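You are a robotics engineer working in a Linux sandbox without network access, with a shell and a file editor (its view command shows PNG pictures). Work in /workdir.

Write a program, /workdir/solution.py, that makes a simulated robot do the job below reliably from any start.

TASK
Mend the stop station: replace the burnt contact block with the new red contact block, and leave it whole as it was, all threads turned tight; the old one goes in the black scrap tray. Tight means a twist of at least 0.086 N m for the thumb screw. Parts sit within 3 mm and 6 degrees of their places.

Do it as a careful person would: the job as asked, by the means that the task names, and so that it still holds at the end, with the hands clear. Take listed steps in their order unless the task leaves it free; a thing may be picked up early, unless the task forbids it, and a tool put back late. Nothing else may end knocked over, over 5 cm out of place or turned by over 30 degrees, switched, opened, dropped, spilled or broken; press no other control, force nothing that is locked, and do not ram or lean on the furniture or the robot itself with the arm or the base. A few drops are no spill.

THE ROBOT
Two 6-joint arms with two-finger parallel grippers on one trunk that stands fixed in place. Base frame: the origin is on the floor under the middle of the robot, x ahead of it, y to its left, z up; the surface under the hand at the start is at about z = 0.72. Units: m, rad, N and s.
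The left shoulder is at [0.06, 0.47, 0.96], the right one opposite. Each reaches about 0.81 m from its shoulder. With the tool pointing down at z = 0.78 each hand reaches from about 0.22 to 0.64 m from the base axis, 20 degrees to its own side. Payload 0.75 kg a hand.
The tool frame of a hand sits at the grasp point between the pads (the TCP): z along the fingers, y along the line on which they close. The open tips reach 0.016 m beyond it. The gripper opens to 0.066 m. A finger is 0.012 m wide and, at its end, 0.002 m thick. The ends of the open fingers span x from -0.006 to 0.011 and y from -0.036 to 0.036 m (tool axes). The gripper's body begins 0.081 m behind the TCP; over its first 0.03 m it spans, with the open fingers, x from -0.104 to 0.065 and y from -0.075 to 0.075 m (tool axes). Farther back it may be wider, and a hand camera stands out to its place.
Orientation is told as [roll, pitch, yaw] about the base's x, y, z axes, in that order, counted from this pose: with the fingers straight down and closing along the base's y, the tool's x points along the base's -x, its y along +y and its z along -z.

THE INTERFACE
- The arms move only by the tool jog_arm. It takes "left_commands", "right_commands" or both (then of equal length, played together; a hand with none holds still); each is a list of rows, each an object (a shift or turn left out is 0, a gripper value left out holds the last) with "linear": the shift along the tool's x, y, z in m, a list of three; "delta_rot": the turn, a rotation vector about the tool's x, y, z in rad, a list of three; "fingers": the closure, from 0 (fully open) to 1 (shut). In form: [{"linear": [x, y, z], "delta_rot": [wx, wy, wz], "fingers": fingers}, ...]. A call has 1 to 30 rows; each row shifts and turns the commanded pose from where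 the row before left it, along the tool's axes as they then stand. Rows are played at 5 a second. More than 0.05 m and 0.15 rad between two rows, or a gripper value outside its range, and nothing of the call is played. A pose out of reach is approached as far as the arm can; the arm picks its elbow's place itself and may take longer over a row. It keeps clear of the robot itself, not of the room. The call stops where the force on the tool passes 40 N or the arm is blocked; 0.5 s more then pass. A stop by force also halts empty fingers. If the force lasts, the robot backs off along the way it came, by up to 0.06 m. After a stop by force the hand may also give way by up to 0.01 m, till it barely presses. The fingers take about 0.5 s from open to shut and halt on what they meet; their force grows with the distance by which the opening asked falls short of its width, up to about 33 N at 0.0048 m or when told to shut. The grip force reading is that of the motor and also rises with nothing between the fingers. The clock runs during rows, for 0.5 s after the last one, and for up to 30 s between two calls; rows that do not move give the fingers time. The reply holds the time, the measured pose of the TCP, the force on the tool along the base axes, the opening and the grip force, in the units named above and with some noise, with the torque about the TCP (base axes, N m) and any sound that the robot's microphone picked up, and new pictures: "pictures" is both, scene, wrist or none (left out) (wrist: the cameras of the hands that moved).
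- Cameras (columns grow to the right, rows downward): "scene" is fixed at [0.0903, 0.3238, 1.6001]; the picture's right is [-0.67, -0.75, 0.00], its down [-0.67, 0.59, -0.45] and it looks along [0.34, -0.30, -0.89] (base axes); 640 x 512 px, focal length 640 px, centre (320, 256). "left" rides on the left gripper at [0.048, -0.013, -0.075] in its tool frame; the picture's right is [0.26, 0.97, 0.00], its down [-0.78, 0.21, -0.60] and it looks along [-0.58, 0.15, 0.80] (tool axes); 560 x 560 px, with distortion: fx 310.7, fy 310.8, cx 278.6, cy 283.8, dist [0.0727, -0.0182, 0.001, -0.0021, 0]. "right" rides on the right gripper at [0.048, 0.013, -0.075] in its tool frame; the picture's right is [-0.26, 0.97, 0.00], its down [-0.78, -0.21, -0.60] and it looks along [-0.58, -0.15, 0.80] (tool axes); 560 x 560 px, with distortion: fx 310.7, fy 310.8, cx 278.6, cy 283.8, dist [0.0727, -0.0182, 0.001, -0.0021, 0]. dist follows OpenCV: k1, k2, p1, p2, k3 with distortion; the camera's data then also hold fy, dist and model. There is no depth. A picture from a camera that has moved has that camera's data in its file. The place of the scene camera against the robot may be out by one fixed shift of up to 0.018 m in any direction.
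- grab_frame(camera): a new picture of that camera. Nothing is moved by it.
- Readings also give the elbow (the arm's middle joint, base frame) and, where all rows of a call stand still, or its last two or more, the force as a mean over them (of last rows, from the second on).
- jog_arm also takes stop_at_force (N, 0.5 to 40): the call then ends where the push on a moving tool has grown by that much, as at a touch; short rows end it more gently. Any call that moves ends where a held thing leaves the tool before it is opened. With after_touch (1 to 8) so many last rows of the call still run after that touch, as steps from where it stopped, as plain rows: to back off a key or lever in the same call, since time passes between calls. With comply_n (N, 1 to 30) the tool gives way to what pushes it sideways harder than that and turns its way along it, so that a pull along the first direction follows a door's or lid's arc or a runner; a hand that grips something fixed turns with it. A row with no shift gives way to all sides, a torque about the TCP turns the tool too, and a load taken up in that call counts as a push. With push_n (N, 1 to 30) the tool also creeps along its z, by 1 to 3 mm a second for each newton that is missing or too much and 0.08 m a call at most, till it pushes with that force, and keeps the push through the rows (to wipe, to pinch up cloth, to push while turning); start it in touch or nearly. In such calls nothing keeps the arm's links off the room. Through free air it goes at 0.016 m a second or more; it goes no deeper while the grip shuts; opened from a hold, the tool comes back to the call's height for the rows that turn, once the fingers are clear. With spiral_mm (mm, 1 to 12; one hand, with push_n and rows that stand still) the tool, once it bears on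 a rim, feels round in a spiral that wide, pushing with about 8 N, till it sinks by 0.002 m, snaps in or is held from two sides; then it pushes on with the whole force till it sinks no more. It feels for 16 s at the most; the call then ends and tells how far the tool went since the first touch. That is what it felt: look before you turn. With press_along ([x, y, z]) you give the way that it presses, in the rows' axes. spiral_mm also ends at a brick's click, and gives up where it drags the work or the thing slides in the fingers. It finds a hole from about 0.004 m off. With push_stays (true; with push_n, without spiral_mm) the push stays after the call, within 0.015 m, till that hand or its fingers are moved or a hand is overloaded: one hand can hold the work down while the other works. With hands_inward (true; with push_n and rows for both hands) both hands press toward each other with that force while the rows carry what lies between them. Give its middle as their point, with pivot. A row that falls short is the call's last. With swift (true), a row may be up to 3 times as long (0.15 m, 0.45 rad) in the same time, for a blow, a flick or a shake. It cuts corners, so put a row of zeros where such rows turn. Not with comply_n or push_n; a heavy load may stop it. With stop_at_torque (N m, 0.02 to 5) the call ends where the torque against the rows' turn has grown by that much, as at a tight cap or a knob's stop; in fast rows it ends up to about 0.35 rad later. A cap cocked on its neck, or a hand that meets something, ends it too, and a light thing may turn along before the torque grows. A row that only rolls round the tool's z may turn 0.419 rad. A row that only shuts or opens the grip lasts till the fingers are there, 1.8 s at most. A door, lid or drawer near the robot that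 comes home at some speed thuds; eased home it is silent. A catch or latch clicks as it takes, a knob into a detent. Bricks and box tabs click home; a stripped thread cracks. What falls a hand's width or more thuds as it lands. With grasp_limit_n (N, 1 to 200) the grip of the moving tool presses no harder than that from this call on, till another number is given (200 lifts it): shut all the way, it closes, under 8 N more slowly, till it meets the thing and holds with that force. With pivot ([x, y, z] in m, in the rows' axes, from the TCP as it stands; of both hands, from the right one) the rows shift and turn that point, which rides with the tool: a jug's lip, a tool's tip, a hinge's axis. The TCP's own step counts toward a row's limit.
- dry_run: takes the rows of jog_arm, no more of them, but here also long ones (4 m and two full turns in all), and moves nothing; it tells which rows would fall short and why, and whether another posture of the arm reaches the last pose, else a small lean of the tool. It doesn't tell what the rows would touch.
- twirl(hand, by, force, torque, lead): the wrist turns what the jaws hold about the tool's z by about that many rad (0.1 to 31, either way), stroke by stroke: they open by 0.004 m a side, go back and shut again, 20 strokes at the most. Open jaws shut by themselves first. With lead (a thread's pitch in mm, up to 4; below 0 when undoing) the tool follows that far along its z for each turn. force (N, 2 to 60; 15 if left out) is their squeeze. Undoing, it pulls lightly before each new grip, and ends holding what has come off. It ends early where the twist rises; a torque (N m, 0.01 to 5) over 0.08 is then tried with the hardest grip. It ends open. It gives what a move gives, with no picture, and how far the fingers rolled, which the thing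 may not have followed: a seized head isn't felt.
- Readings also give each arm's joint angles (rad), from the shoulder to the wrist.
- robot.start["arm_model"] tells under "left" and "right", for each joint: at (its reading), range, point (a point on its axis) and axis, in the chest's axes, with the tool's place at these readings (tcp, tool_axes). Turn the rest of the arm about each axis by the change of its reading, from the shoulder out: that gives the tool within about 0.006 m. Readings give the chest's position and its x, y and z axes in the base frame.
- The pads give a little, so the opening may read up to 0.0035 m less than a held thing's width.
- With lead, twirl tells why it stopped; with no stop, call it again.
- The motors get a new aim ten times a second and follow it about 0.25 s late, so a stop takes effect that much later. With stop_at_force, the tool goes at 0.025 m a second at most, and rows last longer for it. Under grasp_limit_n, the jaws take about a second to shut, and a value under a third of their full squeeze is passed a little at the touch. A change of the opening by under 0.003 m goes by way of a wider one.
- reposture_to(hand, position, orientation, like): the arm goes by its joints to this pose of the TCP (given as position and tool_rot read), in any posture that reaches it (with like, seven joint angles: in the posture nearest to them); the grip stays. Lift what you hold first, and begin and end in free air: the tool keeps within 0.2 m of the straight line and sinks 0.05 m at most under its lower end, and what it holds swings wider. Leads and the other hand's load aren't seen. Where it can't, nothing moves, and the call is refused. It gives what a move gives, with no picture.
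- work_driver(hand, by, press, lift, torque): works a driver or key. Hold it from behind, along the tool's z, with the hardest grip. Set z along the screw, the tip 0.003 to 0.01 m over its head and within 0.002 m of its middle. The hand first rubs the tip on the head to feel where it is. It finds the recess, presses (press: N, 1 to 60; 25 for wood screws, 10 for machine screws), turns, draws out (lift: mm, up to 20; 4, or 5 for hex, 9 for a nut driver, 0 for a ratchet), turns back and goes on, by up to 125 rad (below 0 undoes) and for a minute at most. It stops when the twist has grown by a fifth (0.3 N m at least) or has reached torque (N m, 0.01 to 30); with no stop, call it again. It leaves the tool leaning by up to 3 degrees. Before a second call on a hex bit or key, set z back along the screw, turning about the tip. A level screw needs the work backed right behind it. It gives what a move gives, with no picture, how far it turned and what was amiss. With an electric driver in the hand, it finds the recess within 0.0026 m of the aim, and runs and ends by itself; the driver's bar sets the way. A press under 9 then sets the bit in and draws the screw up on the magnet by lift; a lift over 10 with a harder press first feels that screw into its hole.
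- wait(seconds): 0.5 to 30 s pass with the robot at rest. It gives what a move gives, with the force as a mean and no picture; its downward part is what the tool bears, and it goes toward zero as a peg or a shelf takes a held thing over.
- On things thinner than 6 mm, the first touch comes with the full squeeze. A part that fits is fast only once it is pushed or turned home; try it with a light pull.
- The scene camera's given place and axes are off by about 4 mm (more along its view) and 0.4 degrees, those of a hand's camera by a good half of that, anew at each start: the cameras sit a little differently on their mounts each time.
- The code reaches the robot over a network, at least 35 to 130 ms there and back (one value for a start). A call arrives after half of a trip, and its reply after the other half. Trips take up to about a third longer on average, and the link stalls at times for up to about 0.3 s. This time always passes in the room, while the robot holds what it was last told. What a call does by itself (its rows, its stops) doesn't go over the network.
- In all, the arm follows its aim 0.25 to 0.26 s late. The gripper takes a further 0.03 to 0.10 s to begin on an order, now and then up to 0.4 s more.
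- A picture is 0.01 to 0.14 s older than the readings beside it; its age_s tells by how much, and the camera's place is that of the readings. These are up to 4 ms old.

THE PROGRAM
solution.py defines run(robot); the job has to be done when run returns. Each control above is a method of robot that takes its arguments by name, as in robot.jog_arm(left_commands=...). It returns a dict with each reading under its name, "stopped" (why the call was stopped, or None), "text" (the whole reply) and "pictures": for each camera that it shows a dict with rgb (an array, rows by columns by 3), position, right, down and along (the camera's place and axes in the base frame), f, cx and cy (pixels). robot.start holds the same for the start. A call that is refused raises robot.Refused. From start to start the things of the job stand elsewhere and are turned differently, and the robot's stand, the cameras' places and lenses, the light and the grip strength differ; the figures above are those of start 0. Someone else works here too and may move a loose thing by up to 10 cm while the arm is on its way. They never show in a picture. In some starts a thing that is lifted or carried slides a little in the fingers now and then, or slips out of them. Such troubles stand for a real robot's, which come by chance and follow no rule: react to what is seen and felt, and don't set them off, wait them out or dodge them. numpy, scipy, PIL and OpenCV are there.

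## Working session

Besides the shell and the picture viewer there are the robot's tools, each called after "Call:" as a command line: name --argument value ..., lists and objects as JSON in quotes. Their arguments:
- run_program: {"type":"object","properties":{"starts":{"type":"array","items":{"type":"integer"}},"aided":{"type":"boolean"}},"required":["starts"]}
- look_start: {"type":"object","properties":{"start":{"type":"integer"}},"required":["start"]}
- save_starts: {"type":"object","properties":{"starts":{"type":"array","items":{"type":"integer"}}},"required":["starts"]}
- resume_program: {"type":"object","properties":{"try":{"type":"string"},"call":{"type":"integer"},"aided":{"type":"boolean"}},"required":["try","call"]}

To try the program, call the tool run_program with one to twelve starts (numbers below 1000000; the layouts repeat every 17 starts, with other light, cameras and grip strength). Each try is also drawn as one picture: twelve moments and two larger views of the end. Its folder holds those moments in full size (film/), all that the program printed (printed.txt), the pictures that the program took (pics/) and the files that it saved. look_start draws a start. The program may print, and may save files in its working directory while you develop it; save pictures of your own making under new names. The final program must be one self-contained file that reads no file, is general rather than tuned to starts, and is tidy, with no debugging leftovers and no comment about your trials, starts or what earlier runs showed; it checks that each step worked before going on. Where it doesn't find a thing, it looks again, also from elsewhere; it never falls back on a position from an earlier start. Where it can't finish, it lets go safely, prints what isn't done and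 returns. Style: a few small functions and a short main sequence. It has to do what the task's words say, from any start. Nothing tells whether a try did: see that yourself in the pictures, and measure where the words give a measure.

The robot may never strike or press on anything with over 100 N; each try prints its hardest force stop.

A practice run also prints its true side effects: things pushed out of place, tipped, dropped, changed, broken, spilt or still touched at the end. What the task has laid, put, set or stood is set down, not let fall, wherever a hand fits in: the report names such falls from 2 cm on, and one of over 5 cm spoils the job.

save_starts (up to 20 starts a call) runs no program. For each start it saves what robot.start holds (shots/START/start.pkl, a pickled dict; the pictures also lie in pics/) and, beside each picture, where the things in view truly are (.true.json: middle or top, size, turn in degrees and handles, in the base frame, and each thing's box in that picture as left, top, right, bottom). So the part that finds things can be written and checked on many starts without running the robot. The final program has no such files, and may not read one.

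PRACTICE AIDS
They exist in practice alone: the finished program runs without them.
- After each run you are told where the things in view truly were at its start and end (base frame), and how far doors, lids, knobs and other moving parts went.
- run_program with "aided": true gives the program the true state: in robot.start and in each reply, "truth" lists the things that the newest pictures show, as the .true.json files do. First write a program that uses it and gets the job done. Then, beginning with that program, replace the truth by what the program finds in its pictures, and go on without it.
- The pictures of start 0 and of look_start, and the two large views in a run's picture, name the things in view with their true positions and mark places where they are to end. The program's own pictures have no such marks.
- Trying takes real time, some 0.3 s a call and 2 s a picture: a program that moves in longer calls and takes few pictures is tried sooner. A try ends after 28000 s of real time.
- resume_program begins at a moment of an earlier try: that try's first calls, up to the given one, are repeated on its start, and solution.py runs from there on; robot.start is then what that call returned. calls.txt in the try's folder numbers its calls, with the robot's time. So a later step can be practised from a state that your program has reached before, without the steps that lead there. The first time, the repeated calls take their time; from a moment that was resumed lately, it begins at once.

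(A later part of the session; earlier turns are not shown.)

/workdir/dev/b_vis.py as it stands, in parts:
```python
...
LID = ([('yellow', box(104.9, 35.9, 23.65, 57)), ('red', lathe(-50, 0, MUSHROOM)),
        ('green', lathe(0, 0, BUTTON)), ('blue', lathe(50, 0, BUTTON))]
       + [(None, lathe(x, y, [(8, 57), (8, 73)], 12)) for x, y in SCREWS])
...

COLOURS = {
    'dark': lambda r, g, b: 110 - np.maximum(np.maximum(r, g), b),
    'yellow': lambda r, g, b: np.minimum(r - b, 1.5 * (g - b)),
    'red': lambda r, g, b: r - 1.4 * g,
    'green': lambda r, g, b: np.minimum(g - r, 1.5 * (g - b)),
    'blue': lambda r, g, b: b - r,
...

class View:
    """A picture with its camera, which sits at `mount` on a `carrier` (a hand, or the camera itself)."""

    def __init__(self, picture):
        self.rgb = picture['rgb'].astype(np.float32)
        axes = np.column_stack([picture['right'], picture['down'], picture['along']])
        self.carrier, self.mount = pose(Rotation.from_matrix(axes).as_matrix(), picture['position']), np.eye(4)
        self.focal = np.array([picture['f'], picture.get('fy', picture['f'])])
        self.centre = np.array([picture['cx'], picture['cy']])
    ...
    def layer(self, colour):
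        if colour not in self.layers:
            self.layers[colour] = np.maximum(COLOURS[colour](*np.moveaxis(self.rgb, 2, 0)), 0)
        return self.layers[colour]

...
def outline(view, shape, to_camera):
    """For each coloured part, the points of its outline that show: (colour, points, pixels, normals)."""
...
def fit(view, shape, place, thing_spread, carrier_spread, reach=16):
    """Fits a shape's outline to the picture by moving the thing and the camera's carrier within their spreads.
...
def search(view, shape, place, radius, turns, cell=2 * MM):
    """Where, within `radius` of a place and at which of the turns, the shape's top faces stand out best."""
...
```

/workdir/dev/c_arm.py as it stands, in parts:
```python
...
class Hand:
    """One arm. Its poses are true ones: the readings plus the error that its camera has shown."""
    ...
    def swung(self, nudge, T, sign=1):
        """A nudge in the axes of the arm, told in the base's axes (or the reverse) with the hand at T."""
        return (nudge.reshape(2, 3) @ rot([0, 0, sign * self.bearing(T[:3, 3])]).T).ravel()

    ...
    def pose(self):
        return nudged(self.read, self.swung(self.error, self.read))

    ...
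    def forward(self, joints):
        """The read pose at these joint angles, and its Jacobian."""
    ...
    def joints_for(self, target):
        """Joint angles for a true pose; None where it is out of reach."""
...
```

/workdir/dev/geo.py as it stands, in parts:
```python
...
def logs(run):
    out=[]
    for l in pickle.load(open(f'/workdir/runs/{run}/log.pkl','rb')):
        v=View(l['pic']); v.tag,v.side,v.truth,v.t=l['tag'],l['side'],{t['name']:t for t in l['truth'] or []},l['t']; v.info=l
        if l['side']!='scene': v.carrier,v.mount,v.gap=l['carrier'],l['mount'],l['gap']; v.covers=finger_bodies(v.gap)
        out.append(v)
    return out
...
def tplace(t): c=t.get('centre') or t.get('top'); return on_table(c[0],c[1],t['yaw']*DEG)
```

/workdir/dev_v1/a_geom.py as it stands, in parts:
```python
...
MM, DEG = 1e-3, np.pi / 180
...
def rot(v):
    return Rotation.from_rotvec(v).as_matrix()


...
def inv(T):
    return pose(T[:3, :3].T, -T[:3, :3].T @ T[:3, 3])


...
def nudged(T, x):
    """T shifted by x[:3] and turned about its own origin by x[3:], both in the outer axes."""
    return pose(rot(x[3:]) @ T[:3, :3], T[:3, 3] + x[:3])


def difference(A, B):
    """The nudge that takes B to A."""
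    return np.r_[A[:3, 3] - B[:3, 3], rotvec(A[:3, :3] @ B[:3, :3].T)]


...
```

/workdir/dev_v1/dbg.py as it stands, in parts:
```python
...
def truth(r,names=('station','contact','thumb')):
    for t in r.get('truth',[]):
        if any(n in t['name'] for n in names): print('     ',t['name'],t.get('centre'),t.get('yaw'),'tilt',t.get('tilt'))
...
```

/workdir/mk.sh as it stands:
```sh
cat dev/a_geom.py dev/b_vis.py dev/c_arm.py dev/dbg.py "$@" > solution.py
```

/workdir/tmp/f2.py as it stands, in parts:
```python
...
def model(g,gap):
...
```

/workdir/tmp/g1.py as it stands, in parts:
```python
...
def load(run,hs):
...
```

View /workdir/tmp/m.png

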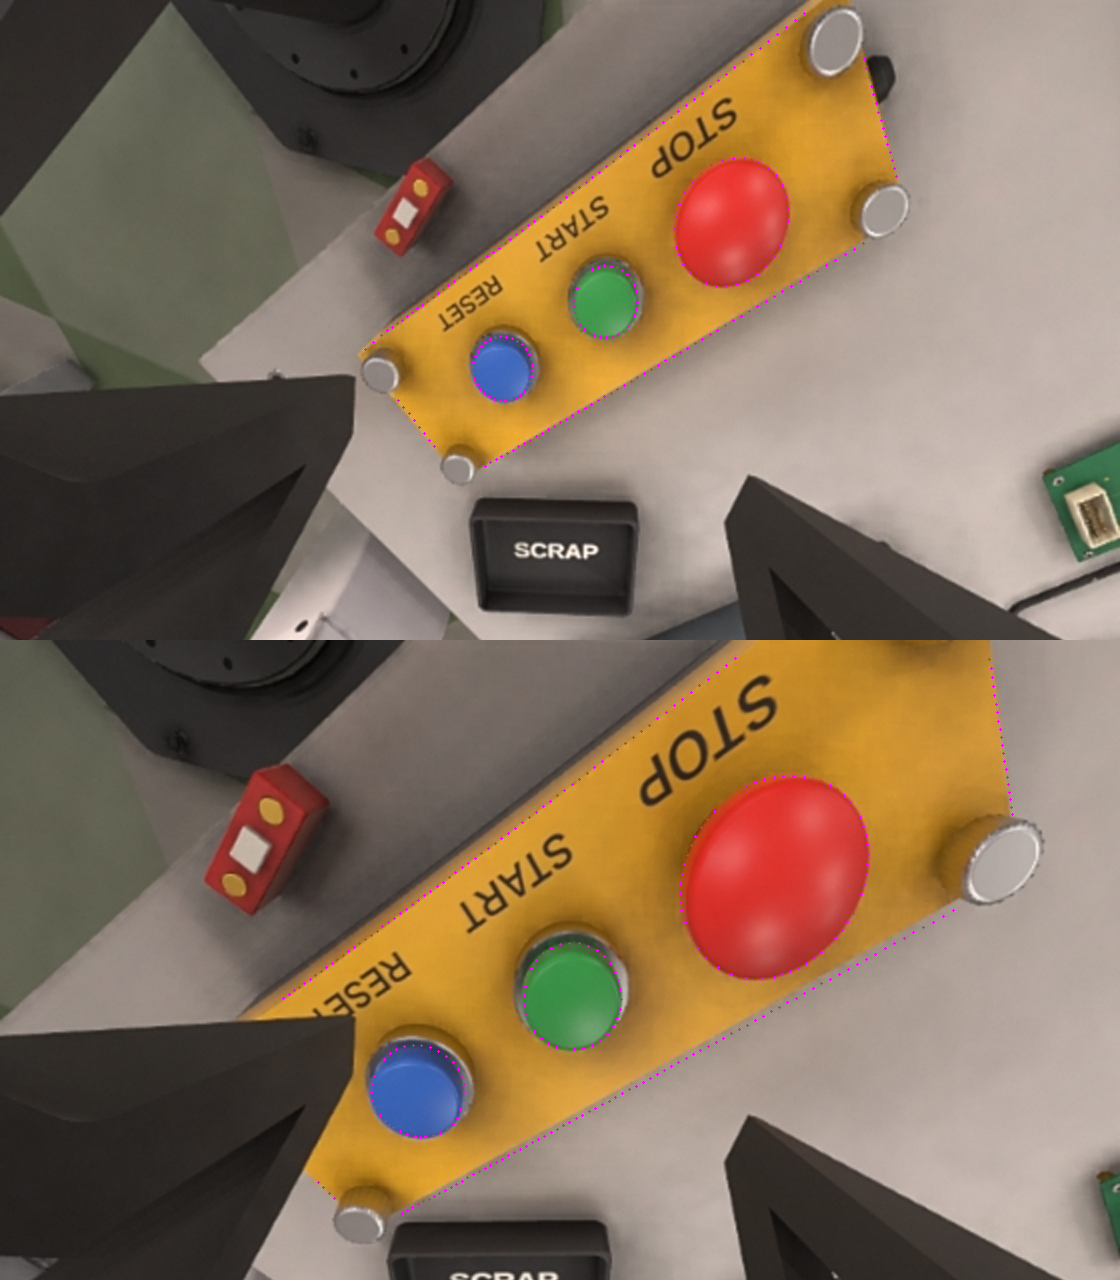

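```bash
cd /workdir && export OMP_NUM_THREADS=1 && cat > tmp/m3.py <<'E'
exec(open('dev/geo.py').read())
base=dict(COLOURS); cases=[]
for s in '1 3 5 6 10 11'.split():
    V=logs('024_start'+s); S=tplace(V[0].truth['stop station lid'])
    for v in [v for v in V if v.tag=='lid'][1:3]+[v for v in V if v.tag=='lid'][4:6]+[v for v in V if v.tag=='map'][1:2]:
        P,sc=search(v,LID,S,.06,np.arange(-10,11,5)*DEG,4*MM); P,x,sh=fit(v,LID,P,np.r_[10*MM,10*MM,0,0,0,5*DEG],np.r_[0,0,8*MM,4*DEG,4*DEG,0]); v.carrier=nudged(v.carrier,x); cases.append((v,P))
for name,pw,k in(('raw',0,0),('sqrt',.5,20),('full30',1,30),('full60',1,60)):
    for c in('yellow','red','green','blue'):
        COLOURS[c]=(lambda f:lambda r,g,b:f(r,g,b)*((200+k)/(np.maximum(np.maximum(r,g),b)+k))**pw)(base[c])
    out=[]
    for v,P in cases:
        v.layers={}; Q,x,sh=fit(v,LID,P,np.r_[10*MM,10*MM,0,0,0,5*DEG],np.r_[0,0,8*MM,4*DEG,4*DEG,0]); e=v.info['error']; d=difference(nudged(v.carrier,x),v.info['carrier'])
        out.append([sh,(d[2]+e[2])*1e3])
    out=np.array(out); print(name,'mean %.3f'%out[:,0].mean(),np.round(out[:,0],2)); print('      z',np.round(out[:,1],1))
E
python tmp/m3.py
```

```text
raw mean 0.929 [0.97 0.95 0.95 0.97 1.   0.91 0.92 0.85 0.92 0.95 0.83 0.68 0.96 0.96 0.94 0.96 0.94 0.9  0.92 0.93 0.95 0.94 0.94 0.87 1.   0.97 0.95 0.97 0.95 0.94]
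      z [ 1.   0.9  4.9  1.2  1.   1.7  0.7 -6.2 -2.8  2.   5.9  4.2  7.5  3.9  2.   2.3  0.4 -1.6 -0.8  1.3  3.5  0.4  2.9  3.3  1.3  1.7  0.2  6.3  2.9  3.1]
sqrt mean 0.947 [0.96 0.93 0.95 0.96 1.   0.92 0.91 0.9  0.9  0.95 0.89 0.94 0.97 0.97 0.96 1.   0.96 0.92 0.94 0.97 0.97 0.92 0.93 0.91 1.   0.99 0.93 0.99 0.94 0.93]
      z [-0.1  0.5  4.2  0.9  0.   1.1  0.5 -6.3 -2.9  0.8  5.3  3.1  6.4  3.7  1.2  1.9  0.3 -1.8 -0.9  0.7  2.8  0.1  2.2  3.   0.6  0.9 -0.2  5.5  2.7  2. ]
full30 mean 0.927 [0.89 0.91 0.96 0.89 0.96 0.91 0.9  0.88 0.9  0.92 0.94 0.94 0.98 0.95 0.95 0.98 0.96 0.96 0.93 0.97 0.93 0.89 0.93 0.77 1.   0.97 0.89 0.97 0.89 0.92]
      z [-1.5 -0.1  3.1  0.6 -1.9  0.3  0.3 -7.1 -3.1 -0.6  4.8  2.7  5.   3.4 -0.   1.4  0.2 -1.8 -1.1  0.   2.1 -0.3  1.3  2.2 -0.2 -0.2 -0.8  4.4  2.3 -0.1]
full60 mean 0.940 [0.93 0.92 0.95 0.91 0.99 0.91 0.9  0.88 0.9  0.95 0.93 0.93 0.98 0.96 0.96 0.99 0.96 0.95 0.94 0.97 0.96 0.9  0.93 0.9  1.   0.99 0.9  0.98 0.91 0.93]
      z [-1.1  0.1  3.5  0.7 -1.3  0.5  0.4 -6.9 -3.  -0.2  4.9  2.8  5.5  3.5  0.3  1.6  0.2 -1.8 -1.   0.3  2.3 -0.2  1.6  2.7  0.1  0.1 -0.7  4.7  2.4  0.5]/workdir/tmp/m3.py:9: RuntimeWarning: divide by zero encountered in divide
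  COLOURS[c]=(lambda f:lambda r,g,b:f(r,g,b)*((200+k)/(np.maximum(np.maximum(r,g),b)+k))**pw)(base[c])
```

```bash
cd /workdir && export OMP_NUM_THREADS=1 && python - <<'E'
s=open('dev/b_vis.py').read()
s=s.replace("""            self.layers[colour] = np.maximum(COLOURS[colour](*np.moveaxis(self.rgb, 2, 0)), 0)
""","""            gain = np.sqrt(220 / (self.rgb.max(2) + 20)) if colour in HUES else 1     # evens out light and shade
            self.layers[colour] = np.maximum({**HUES, **GREYS}[colour](*np.moveaxis(self.rgb, 2, 0)), 0) * gain
""")
a=s.index("COLOURS = {"); b=s.index("class View")
s=s[:a]+"""HUES = {
    'yellow': lambda r, g, b: np.minimum(r - b, 1.5 * (g - b)),
    'red': lambda r, g, b: r - 1.4 * g,
    'green': lambda r, g, b: np.minimum(g - r, 1.5 * (g - b)),
    'blue': lambda r, g, b: b - r,
}
GREYS = {
    'dark': lambda r, g, b: 110 - np.maximum(np.maximum(r, g), b),
    'white': lambda r, g, b: np.minimum(np.minimum(r, g), b),
    'shade': lambda r, g, b: 255 - np.minimum(np.minimum(r, g), b),
}


"""+s[b:]
open('dev/b_vis.py','w').write(s)
E
cat > tmp/m4.py <<'E'
exec(open('dev/geo.py').read())
from scipy.optimize import least_squares
class Rb: pass
for s in '1 3 5 6 10 11'.split():
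    rb=Rb(); rb.start=pickle.load(open(f'shots/{s}/start.pkl','rb')); V=logs('024_start'+s); S=tplace(V[0].truth['stop station lid'])
    for side in('left','right'):
        h=Hand(rb,side); D=[]
        for v in [v for v in V if v.side==side][1:]:
            e=v.info['error']; read=nudged(v.carrier,-h.swung(e,v.carrier))
            P,sc=search(v,LID,S,.05,np.arange(-10,11,5)*DEG,4*MM)
            P,x,sh=fit(v,LID,P,np.r_[10*MM,10*MM,0,0,0,5*DEG],np.r_[0,0,8*MM,4*DEG,4*DEG,0]); v.carrier=nudged(v.carrier,x)
            n=sum(len(o[1]) for o in outline(v,LID,inv(v.camera)@P)); k=len(list(outline(v,LID,inv(v.camera)@P)))
            if sh<.85 or k<4: continue
            true=S@inv(P)@v.carrier; h.error=np.zeros(6); q=h.joints_for(read); D.append((q,read,true))
        # residual measured at the lid: where the model would put the lid
        def res(model):
            return np.concatenate([difference(model(q,read)@inv(true)@S,S)*[1e3,1e3,1e3,57.3,57.3,57.3] for q,read,true in D])
        def rj(x): 
            r=res(lambda q,read:h.forward(q+x[:6])[0]).reshape(-1,6); r[:,5]-=x[6]; return np.r_[r.ravel(),x[:6]*10,x[6]*3]
        def rc(x):
            r=res(lambda q,read:nudged(read@pose(rot([0,0,x[5]])),h.swung(np.r_[x[:5],0],read))).reshape(-1,6); r[:,5]-=x[6]; return np.r_[r.ravel(),x[:6]*10,x[6]*3]
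        a=least_squares(rj,np.zeros(7)); b=least_squares(rc,np.zeros(7)); rms=lambda f:np.round(np.sqrt((f[:-7].reshape(-1,6)**2).mean(0)),1)
        print(s,side,len(D),'joint',np.round(np.degrees(a.x[:6]),1),rms(a.fun),'| const',rms(b.fun))
E
python tmp/m4.py
```

```text
1 left 5 joint [-0.1  0.1  0.1 -1.1  1.1 -1.2] [0.6 0.7 1.  0.2 0.5 0.1] | const [0.6 0.9 1.3 0.3 0.4 0.2]
1 right 4 joint [-1.7  0.  -0.9  3.5  2.9 -1.8] [0.4 0.3 0.4 0.3 0.7 0.6] | const [2.3 0.9 1.  0.4 1.  0.9]
3 left 7 joint [-1.7  0.2 -0.4  2.3  2.2 -0.1] [0.6 0.7 1.  0.4 0.3 0.4] | const [1.1 2.1 1.4 0.5 0.3 0.6]
3 right 5 joint [ 0.2  0.3 -0.3 -1.9  1.5 -0.2] [0.2 0.3 0.6 0.4 0.4 0.4] | const [1.3 1.9 0.9 0.9 0.6 0.8]
5 left 5 joint [-0.6 -1.1  0.7  4.1 -1.9 -0.2] [1.  1.  2.  0.6 0.8 0.3] | const [0.7 0.9 1.2 0.3 0.7 0.7]
5 right 3 joint [ 0.6 -0.3 -0.1 -0.2 -1.3  0.7] [0.3 0.4 1.5 0.3 0.2 0.2] | const [0.5 0.7 0.7 0.2 0.2 0.2]
6 left 6 joint [ 0.9  0.6 -1.  -3.3  1.3 -4.3] [0.5 0.2 0.6 0.4 0.2 0.2] | const [1.4 1.5 1.1 0.6 0.4 0.6]
6 right 5 joint [-0.3 -0.3  0.1 -0.4  2.3 -1. ] [0.2 0.4 0.9 0.3 0.5 0.4] | const [0.2 1.  1.4 0.7 0.3 0.4]
10 left 6 joint [-2.3 -0.7  0.6  6.3  0.1  0.9] [0.7 0.9 1.8 0.1 0.5 0.2] | const [2.7 6.4 1.1 0.3 0.3 1.8]
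10 right 5 joint [ 0.7  0.1 -0.6 -1.9  0.7  1.7] [0.4 0.4 0.6 0.2 0.6 0.3] | const [0.7 0.4 0.6 0.2 0.4 0.6]
11 left 7 joint [ 0.7  0.7 -1.1 -2.8  1.8 -2.4] [0.6 0.6 0.5 0.4 0.6 0.2] | const [1.7 2.  0.6 0.8 0.3 0.8]
11 right 5 joint [ 0.5  0.1 -1.  -1.2  0.9 -3.7] [0.4 0.4 0.5 0.2 0.5 0.1] | const [0.5 0.9 0.5 0.3 0.5 0.4]
```

```bash
cd /workdir && export OMP_NUM_THREADS=1 && python - <<'E'
import glob,cv2,numpy as np
a=sorted(glob.glob('runs/015_start0/pics/*left.png')); b=sorted(glob.glob('runs/020_start0/pics/*left.png')); c=sorted(glob.glob('runs/014_start0/pics/*left.png'))
print(len(a),len(b),len(c))
fs=[c[1],c[2],a[1],a[3],a[4],a[5],b[2],b[4],b[-1]]
ims=[cv2.imread(f)[:400] for f in fs]
cv2.imwrite('tmp/m.png',np.vstack([np.hstack(ims[i:i+3]) for i in (0,3,6)]))
E
```

```text
16 19 13
```

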